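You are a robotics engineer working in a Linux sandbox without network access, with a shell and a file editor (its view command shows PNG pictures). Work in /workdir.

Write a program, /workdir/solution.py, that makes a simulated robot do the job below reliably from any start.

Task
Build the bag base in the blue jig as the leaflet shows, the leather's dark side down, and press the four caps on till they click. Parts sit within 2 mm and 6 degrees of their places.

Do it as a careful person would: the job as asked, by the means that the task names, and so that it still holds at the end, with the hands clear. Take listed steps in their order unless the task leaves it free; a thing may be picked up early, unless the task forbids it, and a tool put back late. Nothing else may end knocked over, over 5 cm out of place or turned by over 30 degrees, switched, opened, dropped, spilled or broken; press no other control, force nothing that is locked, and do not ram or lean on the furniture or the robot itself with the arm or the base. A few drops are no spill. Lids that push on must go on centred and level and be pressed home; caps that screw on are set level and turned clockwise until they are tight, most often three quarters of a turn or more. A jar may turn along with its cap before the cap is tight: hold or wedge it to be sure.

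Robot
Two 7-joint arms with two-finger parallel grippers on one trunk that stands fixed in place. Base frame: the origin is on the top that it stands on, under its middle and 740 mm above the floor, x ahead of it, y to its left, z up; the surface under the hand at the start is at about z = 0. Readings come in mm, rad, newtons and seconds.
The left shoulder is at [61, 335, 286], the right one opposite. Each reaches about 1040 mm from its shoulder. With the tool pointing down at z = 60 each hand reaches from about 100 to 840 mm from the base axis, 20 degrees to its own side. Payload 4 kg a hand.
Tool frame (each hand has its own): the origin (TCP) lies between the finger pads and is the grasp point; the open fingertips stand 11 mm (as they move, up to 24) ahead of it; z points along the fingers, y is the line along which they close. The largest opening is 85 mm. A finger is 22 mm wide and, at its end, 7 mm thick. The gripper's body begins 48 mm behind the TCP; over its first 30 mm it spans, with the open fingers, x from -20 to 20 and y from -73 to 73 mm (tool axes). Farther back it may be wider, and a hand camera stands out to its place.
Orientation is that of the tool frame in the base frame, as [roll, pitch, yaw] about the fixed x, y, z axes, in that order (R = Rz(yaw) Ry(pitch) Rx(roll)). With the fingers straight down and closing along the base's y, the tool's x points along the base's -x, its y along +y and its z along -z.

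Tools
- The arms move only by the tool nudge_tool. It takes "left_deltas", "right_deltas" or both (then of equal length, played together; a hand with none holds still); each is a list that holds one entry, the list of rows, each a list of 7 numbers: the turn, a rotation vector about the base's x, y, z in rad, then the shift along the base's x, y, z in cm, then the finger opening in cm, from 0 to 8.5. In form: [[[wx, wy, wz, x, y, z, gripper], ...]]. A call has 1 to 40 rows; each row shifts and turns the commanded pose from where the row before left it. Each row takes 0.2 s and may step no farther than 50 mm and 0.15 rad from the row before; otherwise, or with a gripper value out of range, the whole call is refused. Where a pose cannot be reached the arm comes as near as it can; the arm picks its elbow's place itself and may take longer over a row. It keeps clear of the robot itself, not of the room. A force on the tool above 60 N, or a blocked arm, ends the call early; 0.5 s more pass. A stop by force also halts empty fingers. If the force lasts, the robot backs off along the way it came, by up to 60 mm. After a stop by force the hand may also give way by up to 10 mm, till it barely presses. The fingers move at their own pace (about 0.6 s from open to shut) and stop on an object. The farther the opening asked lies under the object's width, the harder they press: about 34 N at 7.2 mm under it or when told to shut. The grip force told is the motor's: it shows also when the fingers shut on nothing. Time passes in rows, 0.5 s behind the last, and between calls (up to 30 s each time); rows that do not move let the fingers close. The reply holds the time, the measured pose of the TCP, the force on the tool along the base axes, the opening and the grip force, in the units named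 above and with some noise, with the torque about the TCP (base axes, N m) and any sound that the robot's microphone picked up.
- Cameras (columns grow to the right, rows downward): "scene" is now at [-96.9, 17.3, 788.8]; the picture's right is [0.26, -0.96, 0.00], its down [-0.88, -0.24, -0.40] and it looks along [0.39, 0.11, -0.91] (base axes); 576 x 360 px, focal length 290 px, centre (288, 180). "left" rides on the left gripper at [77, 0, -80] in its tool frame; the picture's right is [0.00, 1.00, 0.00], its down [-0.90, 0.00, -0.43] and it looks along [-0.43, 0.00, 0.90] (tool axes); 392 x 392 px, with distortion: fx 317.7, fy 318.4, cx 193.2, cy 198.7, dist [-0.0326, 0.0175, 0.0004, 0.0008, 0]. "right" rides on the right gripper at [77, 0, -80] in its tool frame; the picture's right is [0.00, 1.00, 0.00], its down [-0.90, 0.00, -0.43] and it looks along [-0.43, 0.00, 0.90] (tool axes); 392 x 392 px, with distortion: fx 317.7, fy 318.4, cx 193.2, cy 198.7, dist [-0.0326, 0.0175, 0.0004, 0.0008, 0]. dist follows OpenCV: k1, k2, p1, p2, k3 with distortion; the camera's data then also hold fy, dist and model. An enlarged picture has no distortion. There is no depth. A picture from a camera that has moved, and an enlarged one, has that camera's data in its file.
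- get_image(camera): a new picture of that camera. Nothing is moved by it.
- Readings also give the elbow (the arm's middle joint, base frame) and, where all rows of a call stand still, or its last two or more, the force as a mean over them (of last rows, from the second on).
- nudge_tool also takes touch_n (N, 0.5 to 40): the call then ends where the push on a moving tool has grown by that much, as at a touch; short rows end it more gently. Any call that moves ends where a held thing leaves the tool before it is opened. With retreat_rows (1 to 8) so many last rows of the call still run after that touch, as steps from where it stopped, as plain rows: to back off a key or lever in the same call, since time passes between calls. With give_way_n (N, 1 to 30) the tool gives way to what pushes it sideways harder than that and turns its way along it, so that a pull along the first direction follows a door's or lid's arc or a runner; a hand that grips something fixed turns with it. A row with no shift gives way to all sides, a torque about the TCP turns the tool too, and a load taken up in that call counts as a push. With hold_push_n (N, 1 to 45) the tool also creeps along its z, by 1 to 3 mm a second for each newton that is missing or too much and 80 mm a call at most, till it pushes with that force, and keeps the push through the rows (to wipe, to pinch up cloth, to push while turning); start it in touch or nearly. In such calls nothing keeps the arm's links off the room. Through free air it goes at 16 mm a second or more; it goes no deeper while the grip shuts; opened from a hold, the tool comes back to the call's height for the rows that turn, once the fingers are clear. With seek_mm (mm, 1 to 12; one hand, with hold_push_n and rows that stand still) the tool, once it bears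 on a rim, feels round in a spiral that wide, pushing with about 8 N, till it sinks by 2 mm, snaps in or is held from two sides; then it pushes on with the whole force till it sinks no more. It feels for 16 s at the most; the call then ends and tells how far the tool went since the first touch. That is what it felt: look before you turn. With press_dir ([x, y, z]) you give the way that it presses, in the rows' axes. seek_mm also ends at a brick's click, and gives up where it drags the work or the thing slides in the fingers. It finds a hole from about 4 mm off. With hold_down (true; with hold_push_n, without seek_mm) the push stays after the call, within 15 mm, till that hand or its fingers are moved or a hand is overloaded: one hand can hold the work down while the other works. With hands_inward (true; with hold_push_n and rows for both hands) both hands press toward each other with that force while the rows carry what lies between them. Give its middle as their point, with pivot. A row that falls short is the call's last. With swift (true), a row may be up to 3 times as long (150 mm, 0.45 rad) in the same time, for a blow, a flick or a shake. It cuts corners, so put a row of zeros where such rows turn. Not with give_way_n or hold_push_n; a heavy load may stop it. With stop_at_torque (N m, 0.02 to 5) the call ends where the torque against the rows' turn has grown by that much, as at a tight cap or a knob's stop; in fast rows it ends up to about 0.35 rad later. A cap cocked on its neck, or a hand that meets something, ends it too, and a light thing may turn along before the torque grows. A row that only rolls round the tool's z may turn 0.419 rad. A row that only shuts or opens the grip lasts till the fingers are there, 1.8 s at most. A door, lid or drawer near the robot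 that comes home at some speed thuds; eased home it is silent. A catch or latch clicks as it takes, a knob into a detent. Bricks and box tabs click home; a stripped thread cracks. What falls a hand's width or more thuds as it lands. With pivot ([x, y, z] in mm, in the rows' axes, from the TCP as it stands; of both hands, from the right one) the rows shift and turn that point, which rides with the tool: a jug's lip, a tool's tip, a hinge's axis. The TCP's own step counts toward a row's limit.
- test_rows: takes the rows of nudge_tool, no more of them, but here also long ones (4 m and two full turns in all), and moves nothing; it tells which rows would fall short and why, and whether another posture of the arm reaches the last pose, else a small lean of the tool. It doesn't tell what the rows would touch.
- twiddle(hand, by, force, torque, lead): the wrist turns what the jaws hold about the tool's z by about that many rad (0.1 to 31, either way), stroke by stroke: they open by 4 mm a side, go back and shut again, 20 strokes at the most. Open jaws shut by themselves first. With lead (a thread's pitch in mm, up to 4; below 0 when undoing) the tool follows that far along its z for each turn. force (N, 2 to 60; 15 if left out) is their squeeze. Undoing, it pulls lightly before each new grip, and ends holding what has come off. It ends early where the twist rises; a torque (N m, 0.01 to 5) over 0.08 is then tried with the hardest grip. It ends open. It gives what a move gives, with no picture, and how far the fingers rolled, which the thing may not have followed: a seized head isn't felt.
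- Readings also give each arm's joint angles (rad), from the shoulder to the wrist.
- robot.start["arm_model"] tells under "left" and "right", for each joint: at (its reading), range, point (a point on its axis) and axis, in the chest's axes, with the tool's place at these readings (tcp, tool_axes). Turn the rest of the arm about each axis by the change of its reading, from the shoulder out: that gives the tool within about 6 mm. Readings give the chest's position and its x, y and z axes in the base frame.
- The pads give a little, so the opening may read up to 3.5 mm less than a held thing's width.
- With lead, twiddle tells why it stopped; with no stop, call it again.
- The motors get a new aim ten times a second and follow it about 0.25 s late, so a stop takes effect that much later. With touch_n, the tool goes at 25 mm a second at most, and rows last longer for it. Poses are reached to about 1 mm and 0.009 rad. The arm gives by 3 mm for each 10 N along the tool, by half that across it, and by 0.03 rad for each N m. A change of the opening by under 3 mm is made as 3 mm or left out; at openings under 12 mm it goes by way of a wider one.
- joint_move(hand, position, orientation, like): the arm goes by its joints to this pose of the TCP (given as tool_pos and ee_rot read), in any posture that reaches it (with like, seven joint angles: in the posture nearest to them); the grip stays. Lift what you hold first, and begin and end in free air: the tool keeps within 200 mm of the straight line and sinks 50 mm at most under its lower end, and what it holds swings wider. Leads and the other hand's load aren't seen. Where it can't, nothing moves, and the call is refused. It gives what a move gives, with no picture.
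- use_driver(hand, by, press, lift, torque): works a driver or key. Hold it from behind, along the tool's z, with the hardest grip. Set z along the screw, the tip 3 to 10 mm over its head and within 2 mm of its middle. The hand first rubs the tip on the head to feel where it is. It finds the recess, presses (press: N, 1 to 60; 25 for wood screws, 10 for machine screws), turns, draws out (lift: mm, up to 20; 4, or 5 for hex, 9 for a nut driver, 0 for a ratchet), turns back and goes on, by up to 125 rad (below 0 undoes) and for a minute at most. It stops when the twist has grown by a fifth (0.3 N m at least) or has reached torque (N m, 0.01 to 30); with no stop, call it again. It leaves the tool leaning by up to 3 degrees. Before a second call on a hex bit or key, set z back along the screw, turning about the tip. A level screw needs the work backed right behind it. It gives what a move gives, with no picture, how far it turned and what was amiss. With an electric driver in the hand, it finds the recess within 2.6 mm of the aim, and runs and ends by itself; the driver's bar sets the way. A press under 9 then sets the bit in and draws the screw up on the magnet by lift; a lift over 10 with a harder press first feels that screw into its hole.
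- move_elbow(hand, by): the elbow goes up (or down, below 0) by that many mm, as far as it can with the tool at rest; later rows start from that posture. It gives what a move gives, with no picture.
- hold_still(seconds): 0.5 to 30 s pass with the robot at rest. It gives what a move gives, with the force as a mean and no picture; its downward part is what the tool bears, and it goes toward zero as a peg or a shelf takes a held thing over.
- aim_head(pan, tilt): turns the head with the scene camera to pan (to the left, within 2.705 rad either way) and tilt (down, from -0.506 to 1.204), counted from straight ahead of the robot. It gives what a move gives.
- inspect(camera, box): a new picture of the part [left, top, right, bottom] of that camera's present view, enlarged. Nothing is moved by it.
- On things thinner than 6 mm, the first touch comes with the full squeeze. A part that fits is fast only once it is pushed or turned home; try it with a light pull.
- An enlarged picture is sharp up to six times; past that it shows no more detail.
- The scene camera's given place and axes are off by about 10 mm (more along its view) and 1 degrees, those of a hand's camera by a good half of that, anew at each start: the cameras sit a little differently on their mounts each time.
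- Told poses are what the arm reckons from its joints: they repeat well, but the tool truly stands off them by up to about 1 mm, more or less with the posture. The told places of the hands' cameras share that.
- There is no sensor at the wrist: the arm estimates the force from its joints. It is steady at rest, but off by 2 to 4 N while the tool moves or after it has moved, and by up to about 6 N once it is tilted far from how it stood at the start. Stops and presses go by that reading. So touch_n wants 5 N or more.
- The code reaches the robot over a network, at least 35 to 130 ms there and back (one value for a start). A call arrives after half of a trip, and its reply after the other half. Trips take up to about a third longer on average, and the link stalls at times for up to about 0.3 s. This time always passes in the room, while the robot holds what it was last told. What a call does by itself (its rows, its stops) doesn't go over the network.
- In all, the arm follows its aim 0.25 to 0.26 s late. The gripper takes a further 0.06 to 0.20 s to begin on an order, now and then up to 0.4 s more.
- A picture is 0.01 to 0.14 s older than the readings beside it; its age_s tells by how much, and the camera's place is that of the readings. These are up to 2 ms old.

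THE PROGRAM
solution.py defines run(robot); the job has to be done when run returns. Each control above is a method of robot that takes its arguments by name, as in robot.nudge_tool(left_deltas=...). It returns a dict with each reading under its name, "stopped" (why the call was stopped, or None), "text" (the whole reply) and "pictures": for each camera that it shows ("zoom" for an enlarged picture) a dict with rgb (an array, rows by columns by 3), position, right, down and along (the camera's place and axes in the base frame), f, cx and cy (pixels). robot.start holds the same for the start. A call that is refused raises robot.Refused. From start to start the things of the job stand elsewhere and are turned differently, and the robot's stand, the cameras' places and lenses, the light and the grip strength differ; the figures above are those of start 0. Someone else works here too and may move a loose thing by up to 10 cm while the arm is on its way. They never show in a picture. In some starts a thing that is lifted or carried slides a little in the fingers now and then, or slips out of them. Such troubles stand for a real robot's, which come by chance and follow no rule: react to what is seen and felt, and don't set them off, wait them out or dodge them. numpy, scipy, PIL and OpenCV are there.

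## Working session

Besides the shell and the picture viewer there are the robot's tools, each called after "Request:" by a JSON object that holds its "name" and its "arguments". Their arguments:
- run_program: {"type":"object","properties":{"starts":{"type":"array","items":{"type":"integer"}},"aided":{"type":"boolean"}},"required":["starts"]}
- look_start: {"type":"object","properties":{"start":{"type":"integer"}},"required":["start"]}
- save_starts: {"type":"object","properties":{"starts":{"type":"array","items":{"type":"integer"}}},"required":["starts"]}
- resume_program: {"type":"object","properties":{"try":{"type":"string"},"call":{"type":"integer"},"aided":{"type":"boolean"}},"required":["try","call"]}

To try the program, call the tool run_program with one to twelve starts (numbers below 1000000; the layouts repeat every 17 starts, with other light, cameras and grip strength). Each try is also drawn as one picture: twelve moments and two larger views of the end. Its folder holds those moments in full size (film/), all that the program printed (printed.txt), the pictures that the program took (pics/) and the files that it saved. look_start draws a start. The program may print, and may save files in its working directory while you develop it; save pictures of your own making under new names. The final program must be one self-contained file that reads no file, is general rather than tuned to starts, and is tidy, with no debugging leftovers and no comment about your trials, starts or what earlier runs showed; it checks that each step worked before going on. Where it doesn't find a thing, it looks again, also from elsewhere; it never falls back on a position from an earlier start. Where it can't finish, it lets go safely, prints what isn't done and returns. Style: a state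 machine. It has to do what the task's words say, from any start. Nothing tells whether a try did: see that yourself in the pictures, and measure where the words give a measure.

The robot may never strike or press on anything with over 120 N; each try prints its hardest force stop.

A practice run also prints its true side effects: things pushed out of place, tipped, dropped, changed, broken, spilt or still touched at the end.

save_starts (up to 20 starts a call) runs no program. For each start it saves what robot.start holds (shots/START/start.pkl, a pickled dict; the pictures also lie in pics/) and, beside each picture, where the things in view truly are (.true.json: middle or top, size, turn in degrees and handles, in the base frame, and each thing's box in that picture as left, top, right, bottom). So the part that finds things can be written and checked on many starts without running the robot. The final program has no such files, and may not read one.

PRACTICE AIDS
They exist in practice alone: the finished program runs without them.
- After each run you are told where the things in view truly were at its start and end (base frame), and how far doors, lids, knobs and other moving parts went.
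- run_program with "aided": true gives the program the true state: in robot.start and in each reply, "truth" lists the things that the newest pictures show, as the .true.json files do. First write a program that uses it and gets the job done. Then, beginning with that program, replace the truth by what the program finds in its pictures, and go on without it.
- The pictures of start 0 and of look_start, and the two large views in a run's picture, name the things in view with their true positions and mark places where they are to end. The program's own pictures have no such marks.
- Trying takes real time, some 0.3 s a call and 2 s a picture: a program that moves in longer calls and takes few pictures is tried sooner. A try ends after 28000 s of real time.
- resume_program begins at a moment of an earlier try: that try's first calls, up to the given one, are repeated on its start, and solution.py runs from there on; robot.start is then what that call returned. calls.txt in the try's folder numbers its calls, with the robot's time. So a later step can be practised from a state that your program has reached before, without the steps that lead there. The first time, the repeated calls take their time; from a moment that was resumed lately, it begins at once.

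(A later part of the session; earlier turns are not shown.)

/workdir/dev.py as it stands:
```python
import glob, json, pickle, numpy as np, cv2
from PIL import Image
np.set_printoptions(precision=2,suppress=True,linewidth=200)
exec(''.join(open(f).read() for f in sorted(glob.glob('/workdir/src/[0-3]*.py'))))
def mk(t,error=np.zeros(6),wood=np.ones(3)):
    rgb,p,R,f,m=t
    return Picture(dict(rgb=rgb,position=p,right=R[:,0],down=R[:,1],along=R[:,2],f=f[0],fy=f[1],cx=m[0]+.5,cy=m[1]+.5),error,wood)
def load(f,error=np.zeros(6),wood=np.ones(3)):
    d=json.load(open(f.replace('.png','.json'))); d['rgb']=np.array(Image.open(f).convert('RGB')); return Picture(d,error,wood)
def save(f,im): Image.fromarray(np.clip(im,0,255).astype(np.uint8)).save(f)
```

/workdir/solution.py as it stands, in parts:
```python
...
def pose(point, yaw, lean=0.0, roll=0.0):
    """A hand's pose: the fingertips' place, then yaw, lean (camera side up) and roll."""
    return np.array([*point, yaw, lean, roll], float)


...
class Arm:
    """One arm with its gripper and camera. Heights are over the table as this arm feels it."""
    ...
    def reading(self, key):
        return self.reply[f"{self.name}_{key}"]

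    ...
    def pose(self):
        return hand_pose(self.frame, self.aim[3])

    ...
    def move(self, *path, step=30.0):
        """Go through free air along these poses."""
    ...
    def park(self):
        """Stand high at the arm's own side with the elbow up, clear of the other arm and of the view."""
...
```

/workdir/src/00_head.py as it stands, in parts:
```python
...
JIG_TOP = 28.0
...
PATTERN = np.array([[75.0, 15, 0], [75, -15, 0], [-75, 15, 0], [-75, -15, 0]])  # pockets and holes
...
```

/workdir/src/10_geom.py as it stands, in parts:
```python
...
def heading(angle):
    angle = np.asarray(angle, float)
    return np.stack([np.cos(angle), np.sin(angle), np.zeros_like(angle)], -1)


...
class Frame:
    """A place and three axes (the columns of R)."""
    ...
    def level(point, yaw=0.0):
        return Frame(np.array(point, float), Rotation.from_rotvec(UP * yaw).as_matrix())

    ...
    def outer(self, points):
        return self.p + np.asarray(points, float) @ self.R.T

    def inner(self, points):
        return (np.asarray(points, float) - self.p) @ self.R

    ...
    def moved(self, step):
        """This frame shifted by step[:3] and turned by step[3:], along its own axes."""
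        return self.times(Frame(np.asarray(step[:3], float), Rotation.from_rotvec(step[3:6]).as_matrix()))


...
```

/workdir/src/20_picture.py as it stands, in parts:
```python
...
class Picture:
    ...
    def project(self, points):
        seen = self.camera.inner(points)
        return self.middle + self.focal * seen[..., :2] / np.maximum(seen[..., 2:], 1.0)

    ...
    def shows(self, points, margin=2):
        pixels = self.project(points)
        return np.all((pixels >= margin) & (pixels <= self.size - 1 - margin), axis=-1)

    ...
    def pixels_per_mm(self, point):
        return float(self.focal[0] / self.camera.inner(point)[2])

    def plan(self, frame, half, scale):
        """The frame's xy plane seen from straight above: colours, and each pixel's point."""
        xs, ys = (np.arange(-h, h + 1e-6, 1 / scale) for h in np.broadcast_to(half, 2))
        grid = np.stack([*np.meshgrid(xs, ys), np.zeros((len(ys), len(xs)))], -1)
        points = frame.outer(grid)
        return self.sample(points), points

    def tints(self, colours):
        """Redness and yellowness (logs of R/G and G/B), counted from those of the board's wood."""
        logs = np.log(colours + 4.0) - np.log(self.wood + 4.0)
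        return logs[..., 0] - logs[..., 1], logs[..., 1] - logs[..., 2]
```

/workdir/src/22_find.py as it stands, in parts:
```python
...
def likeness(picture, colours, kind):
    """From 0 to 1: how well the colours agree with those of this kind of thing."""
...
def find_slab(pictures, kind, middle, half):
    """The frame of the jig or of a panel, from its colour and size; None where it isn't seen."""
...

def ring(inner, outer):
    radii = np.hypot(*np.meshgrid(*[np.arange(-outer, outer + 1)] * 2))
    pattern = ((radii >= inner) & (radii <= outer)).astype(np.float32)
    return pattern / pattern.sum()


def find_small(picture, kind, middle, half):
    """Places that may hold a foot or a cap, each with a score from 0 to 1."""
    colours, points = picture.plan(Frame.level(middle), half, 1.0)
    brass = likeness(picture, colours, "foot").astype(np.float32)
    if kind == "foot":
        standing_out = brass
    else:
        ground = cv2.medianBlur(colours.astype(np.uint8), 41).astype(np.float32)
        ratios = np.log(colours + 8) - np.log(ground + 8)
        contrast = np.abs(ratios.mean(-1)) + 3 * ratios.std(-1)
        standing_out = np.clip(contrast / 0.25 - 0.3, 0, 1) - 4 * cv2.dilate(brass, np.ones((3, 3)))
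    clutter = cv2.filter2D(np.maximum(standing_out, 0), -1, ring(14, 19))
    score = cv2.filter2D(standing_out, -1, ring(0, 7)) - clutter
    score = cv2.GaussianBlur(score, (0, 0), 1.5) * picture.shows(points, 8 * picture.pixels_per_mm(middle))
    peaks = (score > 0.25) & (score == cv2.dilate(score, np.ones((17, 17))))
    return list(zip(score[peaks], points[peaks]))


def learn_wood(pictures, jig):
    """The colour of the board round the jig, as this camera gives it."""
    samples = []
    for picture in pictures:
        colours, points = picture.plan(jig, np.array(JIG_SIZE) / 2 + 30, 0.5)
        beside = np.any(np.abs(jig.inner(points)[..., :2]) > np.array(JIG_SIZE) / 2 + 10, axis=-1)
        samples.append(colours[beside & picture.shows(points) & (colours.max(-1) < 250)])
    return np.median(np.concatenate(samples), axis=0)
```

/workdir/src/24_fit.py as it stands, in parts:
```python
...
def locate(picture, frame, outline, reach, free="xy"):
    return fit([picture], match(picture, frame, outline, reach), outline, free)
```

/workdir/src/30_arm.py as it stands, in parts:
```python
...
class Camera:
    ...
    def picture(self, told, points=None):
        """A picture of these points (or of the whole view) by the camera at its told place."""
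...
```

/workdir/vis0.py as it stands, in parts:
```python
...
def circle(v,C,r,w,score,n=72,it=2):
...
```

View /tmp/a.png

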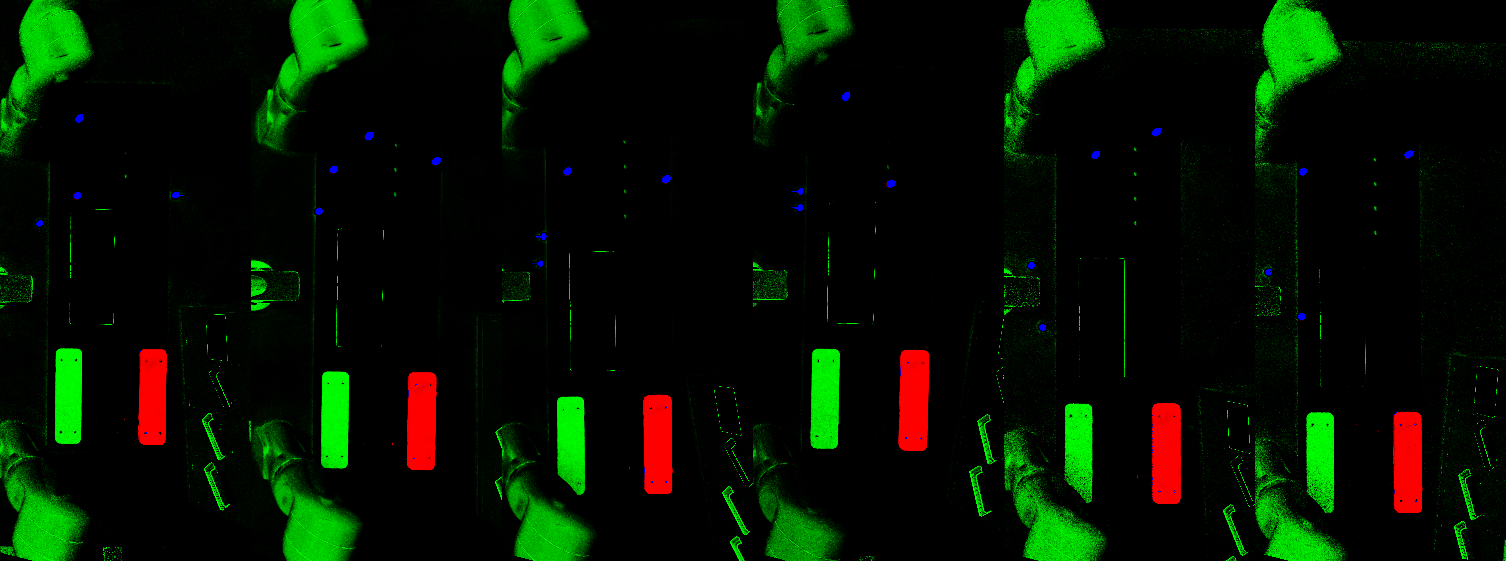

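```bash
cd /workdir && python - <<'EOF'
p='/workdir/src/22_find.py'; s=open(p).read()
a=s.index('def ring('); b=s.index('def learn_wood')
s=s[:a]+'''def find_small(picture, kind, middle, half):
    """Places that may hold a foot or a cap, each with a score: spots that differ from all round them."""
    colours, points = picture.plan(Frame.level(middle), half, 1.0)
    brass = cv2.GaussianBlur(likeness(picture, colours, "foot").astype(np.float32), (0, 0), 3)
    if kind == "foot":
        score = brass
    else:
        light = np.log(colours.mean(-1) + 8)
        detail = np.abs(cv2.GaussianBlur(light, (0, 0), 1) - cv2.GaussianBlur(light, (0, 0), 3))
        traits = cv2.GaussianBlur(np.dstack([*picture.tints(colours), 0.4 * light, 3 * detail]), (0, 0), 3.5)
        shifts = np.rint(20 * heading(np.arange(16) * np.pi / 8)[:, :2]).astype(int)
        score = np.min([np.linalg.norm(traits - np.roll(traits, shift, (0, 1)), axis=-1) for shift in shifts], axis=0)
        score = 3 * score * (cv2.dilate(brass, np.ones((15, 15))) < 0.15)
    score = score * picture.shows(points, 8 * picture.pixels_per_mm(middle))
    peaks = (score > 0.3) & (score == cv2.dilate(score, np.ones((19, 19))))
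    return list(zip(score[peaks], points[peaks]))


'''+s[b:]
open(p,'w').write(s)
EOF
cat > t2.py <<'EOF'
from dev import *
for s,yJ in ((1,-47),(2,3),(7,53),(9,-47),(10,53),(14,53)):
    D=pickle.load(open(f'runs/010_start{s}/data.pkl','rb')); P=[mk(t,wood=np.array([1.1,1.05,.85])*130) for t in D['scene'][1:]]
    J=find_slab(P,'jig',(270,-20,24),(250,560)); w=learn_wood(P,J)
    for p in P: p.wood=w
    for k in ('foot','cap'):
        c=sorted([x for p in P for x in find_small(p,k,(270,-20,14),(250,560)) if np.any(abs(J.inner(x[1])[:2])>[110,40])],key=lambda x:-x[0])
        print('  ',k,' '.join(f'{a:.2f}({b[0]-J.p[0]+220:.0f},{b[1]-J.p[1]+yJ:.0f})' for a,b in c[:14]),len(c))
EOF
python t2.py
cat > t3.py <<'EOF'
from dev import *
def solve(sights,jig,error):
    def misses(x):
        placed=Frame.level((x[6],x[7],JIG_TOP),x[8]); out=[x[:3]/100,x[3:6]*5]
        for pic,k,px in sights:
            pic.camera=pic.told.moved(x[:6]); out.append(pic.project(placed.outer(PATTERN[k]))-px)
        return np.concatenate(out)
    r=least_squares(misses,np.r_[error,jig.p[:2],jig.yaw],loss='soft_l1',f_scale=0.4,x_scale='jac'); misses(r.x)
    return r.x[:6],Frame.level((r.x[6],r.x[7],JIG_TOP),r.x[8]),r.fun[6:]
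for s,yJ in ((1,-47),(2,3),(7,53),(9,-47),(10,53),(14,53)):
    D=pickle.load(open(f'runs/010_start{s}/data.pkl','rb'))
    for arm in ('left','right'):
        w=np.array([1.1,1.05,.85])*130; error=np.zeros(6)
        J=find_slab([mk(D[arm][0],wood=w)],'jig',(220,yJ,24),160); J.p[2]=JIG_TOP; sights=[]; sup=[]; j0=J.p.copy()
        for t in D[arm]:
            pic=mk(t,error,w)
            for k in range(4):
                f,su=locate(pic,Frame.level(J.outer(PATTERN[k])),POCKET,12); sup.append(su)
                if su>0.5: sights.append((pic,k,pic.project(f.p)))
            error,J,res=solve(sights,J,error)
        print(s,arm,j0,J.p,f'{np.degrees(J.yaw):.2f}',error[:3],np.degrees(error[3:]),len(sights),f'rms {res.std():.2f} max {abs(res).max():.2f} sup {min(sup):.2f} {np.mean(sup):.2f}',learn_wood([x[0] for x in sights[::4]],J))
EOF
time python t3.py
```

```text
   foot 0.97(197,-343) 0.96(194,-187) 0.96(194,-187) 0.95(393,-188) 0.94(393,-188) 0.92(117,-131) 6
   cap 1.59(361,294) 1.54(363,148) 1.49(251,528) 1.42(512,234) 1.36(363,148) 1.29(44,32) 1.23(479,175) 1.21(482,129) 1.18(292,-275) 1.17(480,71) 1.16(291,-226) 1.16(137,-335) 1.11(484,171) 1.11(276,148) 134
   foot 0.98(242,-304) 0.98(241,-304) 0.97(378,-253) 0.96(170,-236) 0.96(170,-236) 0.95(141,-152) 0.95(141,-152) 7
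   cap 1.49(367,200) 1.33(364,349) 1.18(296,-286) 1.14(294,-185) 1.13(294,-185) 1.13(295,-235) 1.10(502,298) 1.07(502,399) 1.04(299,-338) 0.96(277,198) 0.92(237,177) 0.92(158,198) 0.90(284,368) 0.89(286,178) 91
   foot 0.97(374,-214) 0.97(374,-214) 0.97(173,-230) 0.97(174,-230) 0.89(125,-98) 0.89(119,-43) 6
   cap 2.20(540,538) 1.75(45,-552) 1.57(374,399) 1.56(373,248) 1.35(197,402) 1.21(150,372) 1.20(540,359) 1.19(485,258) 1.18(290,-189) 1.18(539,389) 1.17(290,-189) 1.16(509,248) 1.14(510,328) 1.14(290,-139) 111
   foot 0.98(213,-384) 0.98(305,-208) 0.98(305,-208) 0.90(120,-159) 0.90(121,-191) 0.90(121,-191) 0.90(120,-159) 7
   cap 2.25(524,139) 1.84(524,186) 1.68(366,309) 1.42(369,156) 1.34(524,140) 1.30(370,156) 1.26(185,305) 1.17(298,-241) 1.16(33,31) 1.15(300,-293) 1.06(524,180) 1.05(517,466) 1.04(222,549) 1.03(302,-345) 124
   foot 0.98(336,-324) 0.97(213,-278) 0.93(105,72) 0.92(82,-54) 4
   cap 1.50(373,405) 1.49(510,362) 1.45(372,252) 1.44(35,33) 1.34(194,404) 1.22(526,341) 1.21(505,244) 1.18(292,-188) 1.16(293,-188) 1.16(292,-138) 1.15(495,242) 1.13(293,-289) 1.13(252,405) 1.11(293,-238) 101
   foot 0.97(359,-295) 0.96(144,-260) 0.96(144,-260) 0.95(141,34) 0.92(74,-56) 5
   cap 1.99(373,407) 1.76(372,253) 1.52(147,377) 1.49(254,407) 1.48(195,408) 1.24(531,335) 1.21(290,-185) 1.21(511,155) 1.19(285,407) 1.18(505,269) 1.18(521,156) 1.16(290,-135) 1.14(283,253) 1.14(290,-234) 125
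1 left [224. -53.  28.] [221.82 -45.62  28.  ] 89.82 [-1.96  3.58  2.46] [-0.46  0.67  0.28] 20 rms 0.16 max 0.72 sup 0.58 0.94 [126.66 124.68 105.42]
1 right [222. -45.  28.] [218.76 -47.11  28.  ] 89.74 [ 0.3   5.13 -8.37] [-0.09 -0.64 -0.28] 20 rms 0.17 max 0.40 sup 0.79 0.99 [121.61 116.02  94.59]
2 left [224.   5.  28.] [221.63   3.03  28.  ] 89.31 [ 1.91 -1.16 -3.98] [-0.09  0.29  1.09] 20 rms 0.14 max 0.31 sup 0.52 0.94 [121.45 120.91  99.44]
2 right [220.   3.  28.] [218.77   4.28  28.  ] 89.99 [ 1.   -0.06  6.94] [ 0.34 -0.39  0.16] 20 rms 0.22 max 0.68 sup 0.62 0.97 [127.44 125.27 105.03]
7 left [218.  57.  28.] [218.3   53.71  28.  ] 89.19 [ 6.09 -1.85 -8.  ] [ 0.15 -1.21  0.28] 20 rms 0.20 max 0.58 sup 0.65 0.97 [126.64 123.31 101.68]
7 right [230.  51.  28.] [221.58  52.39  28.  ] 90.24 [-8.84  0.71 -3.39] [ 0.42  0.24 -0.36] 20 rms 0.12 max 0.30 sup 0.79 0.99 [139.   133.39 107.02]
9 left [224. -51.  28.] [219.16 -48.52  28.  ] 89.60 [3.8  0.13 6.66] [-0.21  0.02  0.78] 19 rms 0.33 max 0.85 sup 0.50 0.90 [126.59 122.33 102.93]
9 right [222. -53.  28.] [221.63 -46.43  28.  ] 89.65 [-2.01 -2.21 -9.51] [0.42 0.33 0.49] 20 rms 0.20 max 0.50 sup 0.62 0.98 [123.04 117.27  95.38]
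10 left [222.  53.  28.] [218.55  54.13  28.  ] 90.11 [ 4.28  0.19 -9.25] [ 0.35 -0.13 -0.05] 20 rms 0.18 max 0.70 sup 0.62 0.95 [121.   120.02 102.44]
10 right [226.  51.  28.] [220.63  51.1   28.  ] 90.00 [-4.7  -2.01 -4.17] [ 0.04 -0.13  0.16] 20 rms 0.12 max 0.44 sup 0.73 0.99 [119.66 113.28  92.62]
14 left [222.  49.  28.] [218.61  53.37  28.  ] 89.85 [3.44 1.47 5.74] [-0.25 -0.23  0.44] 20 rms 0.30 max 1.00 sup 0.52 0.89 [140.25 130.66 108.12]
14 right [224.  51.  28.] [221.13  51.79  28.  ] 89.68 [ -1.55   1.66 -11.23] [ 0.5  -0.44  0.34] 20 rms 0.15 max 0.30 sup 0.67 0.98 [128.21 123.81 103.12]
real	0m7.571s
user	0m7.479s
sys	0m0.176s
```

```bash
cd /workdir && cat > t4.py <<'EOF'
exec(open('t3.py').read().split('for s,yJ')[0])
rows=[]
for s,yJ in ((9,-47),(14,53),(2,3)):
    D=pickle.load(open(f'runs/010_start{s}/data.pkl','rb'))
    for arm in ('left',):
        w=np.array([1.1,1.05,.85])*130; error=np.zeros(6)
        J=find_slab([mk(D[arm][0],wood=w)],'jig',(220,yJ,24),160); J.p[2]=JIG_TOP; sights=[]; sup=[]; j0=J.p.copy(); ims=[]
        for t in D[arm]:
            pic=mk(t,error,w)
            for k in range(4):
                f,su=locate(pic,Frame.level(J.outer(PATTERN[k])),POCKET,12); sup.append(su)
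                im=np.ascontiguousarray(np.clip(pic.plan(f,12,7)[0]*1.5,0,255).astype(np.uint8))
                for a in range(16): cv2.circle(im,(int(84+56*np.cos(a*np.pi/8)),int(84+56*np.sin(a*np.pi/8))),1,(255,0,0))
                cv2.putText(im,f'{su:.2f}',(2,12),0,.45,(255,255,0)); ims.append(im)
                if su>0.5: sights.append((pic,k,pic.project(f.p)))
            error,J,res=solve(sights,J,error)
        rows+=[np.hstack(ims[:10]),np.hstack(ims[10:])]
save('/tmp/a.png',np.vstack(rows[:4]))
EOF
python t4.py
```

```text
(no output)
```

View /tmp/a.png

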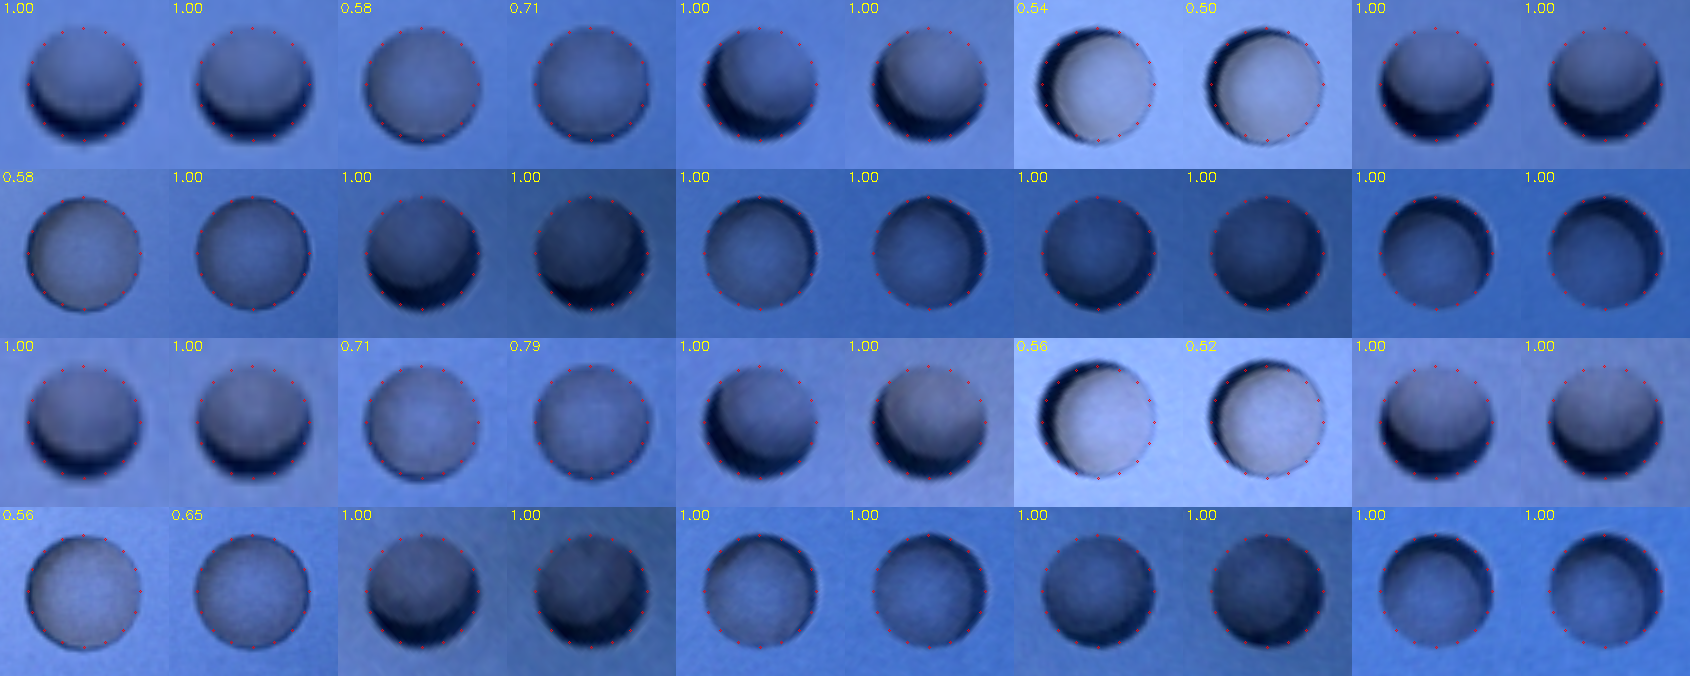

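```bash
cd /workdir && cat > t5.py <<'EOF'
exec(open('t3.py').read().split('for s,yJ')[0])
DD={s:pickle.load(open(f'runs/010_start{s}/data.pkl','rb')) for s in (1,2,7,9,10,14)}
for con in ((.3,.5,.8),(0,0,1),(-.5,0,1),(-1,0,1),(-.5,-.5,1),(-1,0,.8)):
  POCKET.contrast=con; out=[]
  for s,yJ in ((1,-47),(2,3),(7,53),(9,-47),(10,53),(14,53)):
    D=DD[s]
    for arm in ('left','right'):
        w=np.array([1.1,1.05,.85])*130; error=np.zeros(6)
        J=find_slab([mk(D[arm][0],wood=w)],'jig',(220,yJ,24),160); J.p[2]=JIG_TOP; sights=[]; sup=[]; j0=J.p.copy()
        for t in D[arm]:
            pic=mk(t,error,w)
            for k in range(4):
                f,su=locate(pic,Frame.level(J.outer(PATTERN[k])),POCKET,12); sup.append(su)
                if su>0.5: sights.append((pic,k,pic.project(f.p)))
            error,J,res=solve(sights,J,error)
        out.append((res.std(),min(sup),np.degrees(J.yaw)))
  print(con,*np.array(out).T,sep='\n   ')
EOF
python t5.py
```

```text
(0.3, 0.5, 0.8)
   [0.16 0.17 0.14 0.22 0.2  0.12 0.33 0.2  0.18 0.12 0.3  0.15]
   [0.58 0.79 0.52 0.62 0.65 0.79 0.5  0.62 0.62 0.73 0.52 0.67]
   [89.82 89.74 89.31 89.99 89.19 90.24 89.6  89.65 90.11 90.   89.85 89.68]
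(0, 0, 1)
   [0.12 0.16 0.13 0.2  0.2  0.12 0.32 0.19 0.12 0.11 0.12 0.15]
   [0.69 0.92 0.56 0.69 0.73 0.94 0.54 0.73 0.69 0.81 0.52 0.75]
   [89.94 89.75 89.36 89.98 89.18 90.24 89.54 89.66 89.94 90.01 89.53 89.67]
(-0.5, 0, 1)
   [0.12 0.15 0.12 0.18 0.2  0.12 0.29 0.18 0.1  0.1  0.09 0.15]
   [0.98 0.96 0.75 1.   1.   0.33 0.69 1.   1.   1.   0.73 1.  ]
   [90.06 89.83 89.47 89.93 89.2  90.27 89.69 89.69 90.01 90.01 89.61 89.67]
(-1, 0, 1)
   [0.13 0.18 0.14 0.19 0.21 0.12 0.28 0.17 0.11 0.12 0.11 0.16]
   [1.   0.33 1.   1.   0.85 0.33 1.   1.   0.25 0.94 0.96 0.33]
   [90.21 89.71 89.71 89.93 89.28 90.28 89.95 89.71 90.05 90.02 89.83 89.4 ]
(-0.5, -0.5, 1)
   [0.13 0.17 0.14 0.19 0.2  0.12 0.28 0.18 0.11 0.11 0.1  0.15]
   [0.98 0.35 1.   1.   0.88 0.38 1.   1.   0.31 0.94 1.   0.35]
   [90.17 89.72 89.75 89.94 89.23 90.28 89.96 89.68 90.05 90.06 89.84 89.52]
(-1, 0, 0.8)
   [0.28 0.17 0.21 0.27 0.39 0.16 0.38 0.22 0.21 0.22 0.24 0.3 ]
   [0.48 0.33 0.71 0.67 0.38 0.38 0.48 0.44 0.   0.48 0.42 0.35]
   [90.03 89.92 89.69 90.03 89.1  90.55 90.46 89.65 90.67 89.89 89.42 89.69]
```

```bash
cd /workdir && cat > e7.py <<'EOF'
import re
def run(robot):
    L,R=Arm(robot,'left'),Arm(robot,'right')
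    log=open('log.txt','w'); P=lambda *a:print(*a,file=log,flush=True)
    T={t['name']:t for t in robot.start['truth']}
    J=np.array(T['blue base jig']['centre']); J[2]=28
    for a in (R,L): a.park()
    def test(a,*path):
        t=robot.test_rows(**{a.name+'_deltas':[a.rows(path,150,.6)]})['text']
        m=re.search(r'\((row.*?short by [\d.]+)',t)
        return 'ok' if not m else m.group(1).replace('the arm would meet the ','').replace('short by ','')
    R.move(pose([280,-120,200],-np.pi/2),pose([240,J[1],100],-np.pi/2),step=45)
    P(J,R.reading('joint angles'),R.reading('elbow'))
    for gap in (66,):
        R.gap=gap
        for off in (0,30,80):
            for lean in (0,.15,.3,-.15):
                y=J[1]+270-off
                P(gap,off,lean,test(R,pose([172,y,60],-np.pi/2,lean),pose([172,y,18],-np.pi/2,lean)),'|',test(R,pose([172,y,60],-1.5*np.pi,-lean),pose([172,y,18],-1.5*np.pi,-lean)))
    R.gap=85
    for x in (172,200,230):
        P('view',x,test(R,pose([x,J[1]+270,120],-np.pi/2)))
    R.gap=26
    for lean in (0,.2): P('cap',lean,test(R,pose([290,-387,85],0,lean),pose([290,-387,16],0,lean)),test(R,pose([290,-337,85],0,lean),pose([290,-337,16],0,lean)))
    R.move(pose([280,-120,200],-np.pi/2),step=45); R.park()
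EOF
cat src/*.py e7.py > solution.py
```

```text
(no output)
```

Request:
{"name": "run_program", "arguments": {"starts": [7,14], "aided": true}}

```text
start 7: the program ran to its end; ended at 22 s after 39 calls; force stops 0; side effects: none; picture: runs/011_start7/film.png
truly, at the start (base frame, mm): brown leather panel middle [348.0, 323.0, 23.0], turned -90.0 degrees; grey stiffener panel middle [172.0, 323.0, 23.0], turned -90.0 degrees; red lining panel middle [260.0, 323.0, 23.0], turned -90.0 degrees; brass bag foot middle [375.0, -212.0, 21.0], turned -57.0 degrees; silver rivet cap middle [290.0, -137.0, 19.0], turned -90.0 degrees; silver rivet cap middle [290.0, -187.0, 19.0], turned -90.0 degrees; silver rivet cap middle [290.0, -237.0, 19.0], turned -90.0 degrees; silver rivet cap middle [290.0, -287.0, 19.0], turned -90.0 degrees; bag base board middle [260.0, 53.0, 11.0], turned -90.0 degrees; blue base jig middle [220.0, 53.0, 19.0], turned -90.0 degrees; bag base leaflet middle [548.0, 383.0, 133.0], turned -99.0 degrees; thread spool middle [635.0, -307.0, 32.0], turned -90.0 degrees; thread spool middle [650.0, -387.0, 32.0], turned -90.0 degrees; thread spool middle [640.0, -467.0, 32.0], turned -90.0 degrees
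truly, at the end (base frame, mm): brown leather panel middle [348.0, 323.0, 23.0], turned -90.0 degrees; grey stiffener panel middle [172.0, 323.0, 23.0], turned -90.0 degrees; red lining panel middle [260.0, 323.0, 23.0], turned -90.0 degrees; silver rivet cap middle [290.0, -287.0, 19.0], turned -90.0 degrees; bag base leaflet middle [548.0, 383.0, 133.0], turned -99.0 degrees

start 14: the program ran to its end; ended at 20 s after 38 calls; force stops 0; side effects: none; picture: runs/011_start14/film.png
truly, at the start (base frame, mm): brown leather panel middle [348.0, 323.0, 23.0], turned -90.0 degrees; grey stiffener panel middle [172.0, 323.0, 23.0], turned -90.0 degrees; red lining panel middle [260.0, 323.0, 23.0], turned -90.0 degrees; brass bag foot middle [361.0, -300.0, 21.0], turned -39.0 degrees; bag base leaflet middle [528.0, 330.0, 133.0], turned -85.0 degrees; thread spool middle [635.0, -307.0, 32.0], turned -90.0 degrees; bag base board middle [260.0, 53.0, 11.0], turned -90.0 degrees; blue base jig middle [220.0, 53.0, 19.0], turned -90.0 degrees; thread spool middle [650.0, -387.0, 32.0], turned -90.0 degrees; thread spool middle [640.0, -467.0, 32.0], turned -90.0 degrees
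truly, at the end (base frame, mm): brown leather panel middle [348.0, 323.0, 23.0], turned -90.0 degrees; grey stiffener panel middle [172.0, 323.0, 23.0], turned -90.0 degrees; red lining panel middle [260.0, 323.0, 23.0], turned -90.0 degrees; brass bag foot middle [361.0, -300.0, 21.0], turned -39.0 degrees; silver rivet cap middle [290.0, -287.0, 19.0], turned -90.0 degrees; bag base leaflet middle [528.0, 330.0, 133.0], turned -85.0 degrees
```

```bash
cd /workdir && cat runs/011_start*/log.txt
```

```text
[220.  53.  28.] [0.782, 0.557, -0.494, 1.847, 0.347, 0.826, 0.119] [220.0, -179.1, 645.0]
66 0 0 row 2: robot's body; 37.0 | row 6: robot's body; 23.0
66 0 0.15 row 2: robot's body; 30.0 | row 6: robot's body; 17.0
66 0 0.3 row 2: robot's body; 23.0 | row 6: robot's body; 12.0
66 0 -0.15 row 2: robot's body; 45.0 | row 6: robot's body; 30.0
66 30 0 row 2: robot's body; 12.0 | row 6: robot's body; 7.0
66 30 0.15 row 2: robot's body; 4.0 | row 7: robot's body; 36.0
66 30 0.3 ok | ok
66 30 -0.15 row 2: robot's body; 20.0 | row 6: robot's body; 13.0
66 80 0 ok | ok
66 80 0.15 ok | ok
66 80 0.3 ok | ok
66 80 -0.15 ok | ok
view 172 row 2: robot's body; 37.0
view 200 ok
view 230 ok
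cap 0 ok ok
cap 0.2 ok ok
[220.  53.  28.] [0.794, 0.557, -0.489, 1.843, 0.342, 0.831, 0.119] [219.0, -176.8, 643.9]
66 0 0 row 2: robot's body; 38.0 | row 6: robot's body; 23.0
66 0 0.15 row 2: robot's body; 30.0 | row 6: robot's body; 18.0
66 0 0.3 row 2: robot's body; 23.0 | row 6: robot's body; 13.0
66 0 -0.15 row 2: robot's body; 45.0 | row 6: robot's body; 31.0
66 30 0 row 2: robot's body; 13.0 | row 6: robot's body; 8.0
66 30 0.15 row 2: robot's body; 5.0 | row 7: robot's body; 43.0
66 30 0.3 ok | ok
66 30 -0.15 row 2: robot's body; 22.0 | row 6: robot's body; 14.0
66 80 0 ok | ok
66 80 0.15 ok | ok
66 80 0.3 ok | ok
66 80 -0.15 ok | ok
view 172 row 2: robot's body; 38.0
view 200 ok
view 230 ok
cap 0 ok ok
cap 0.2 ok ok
```

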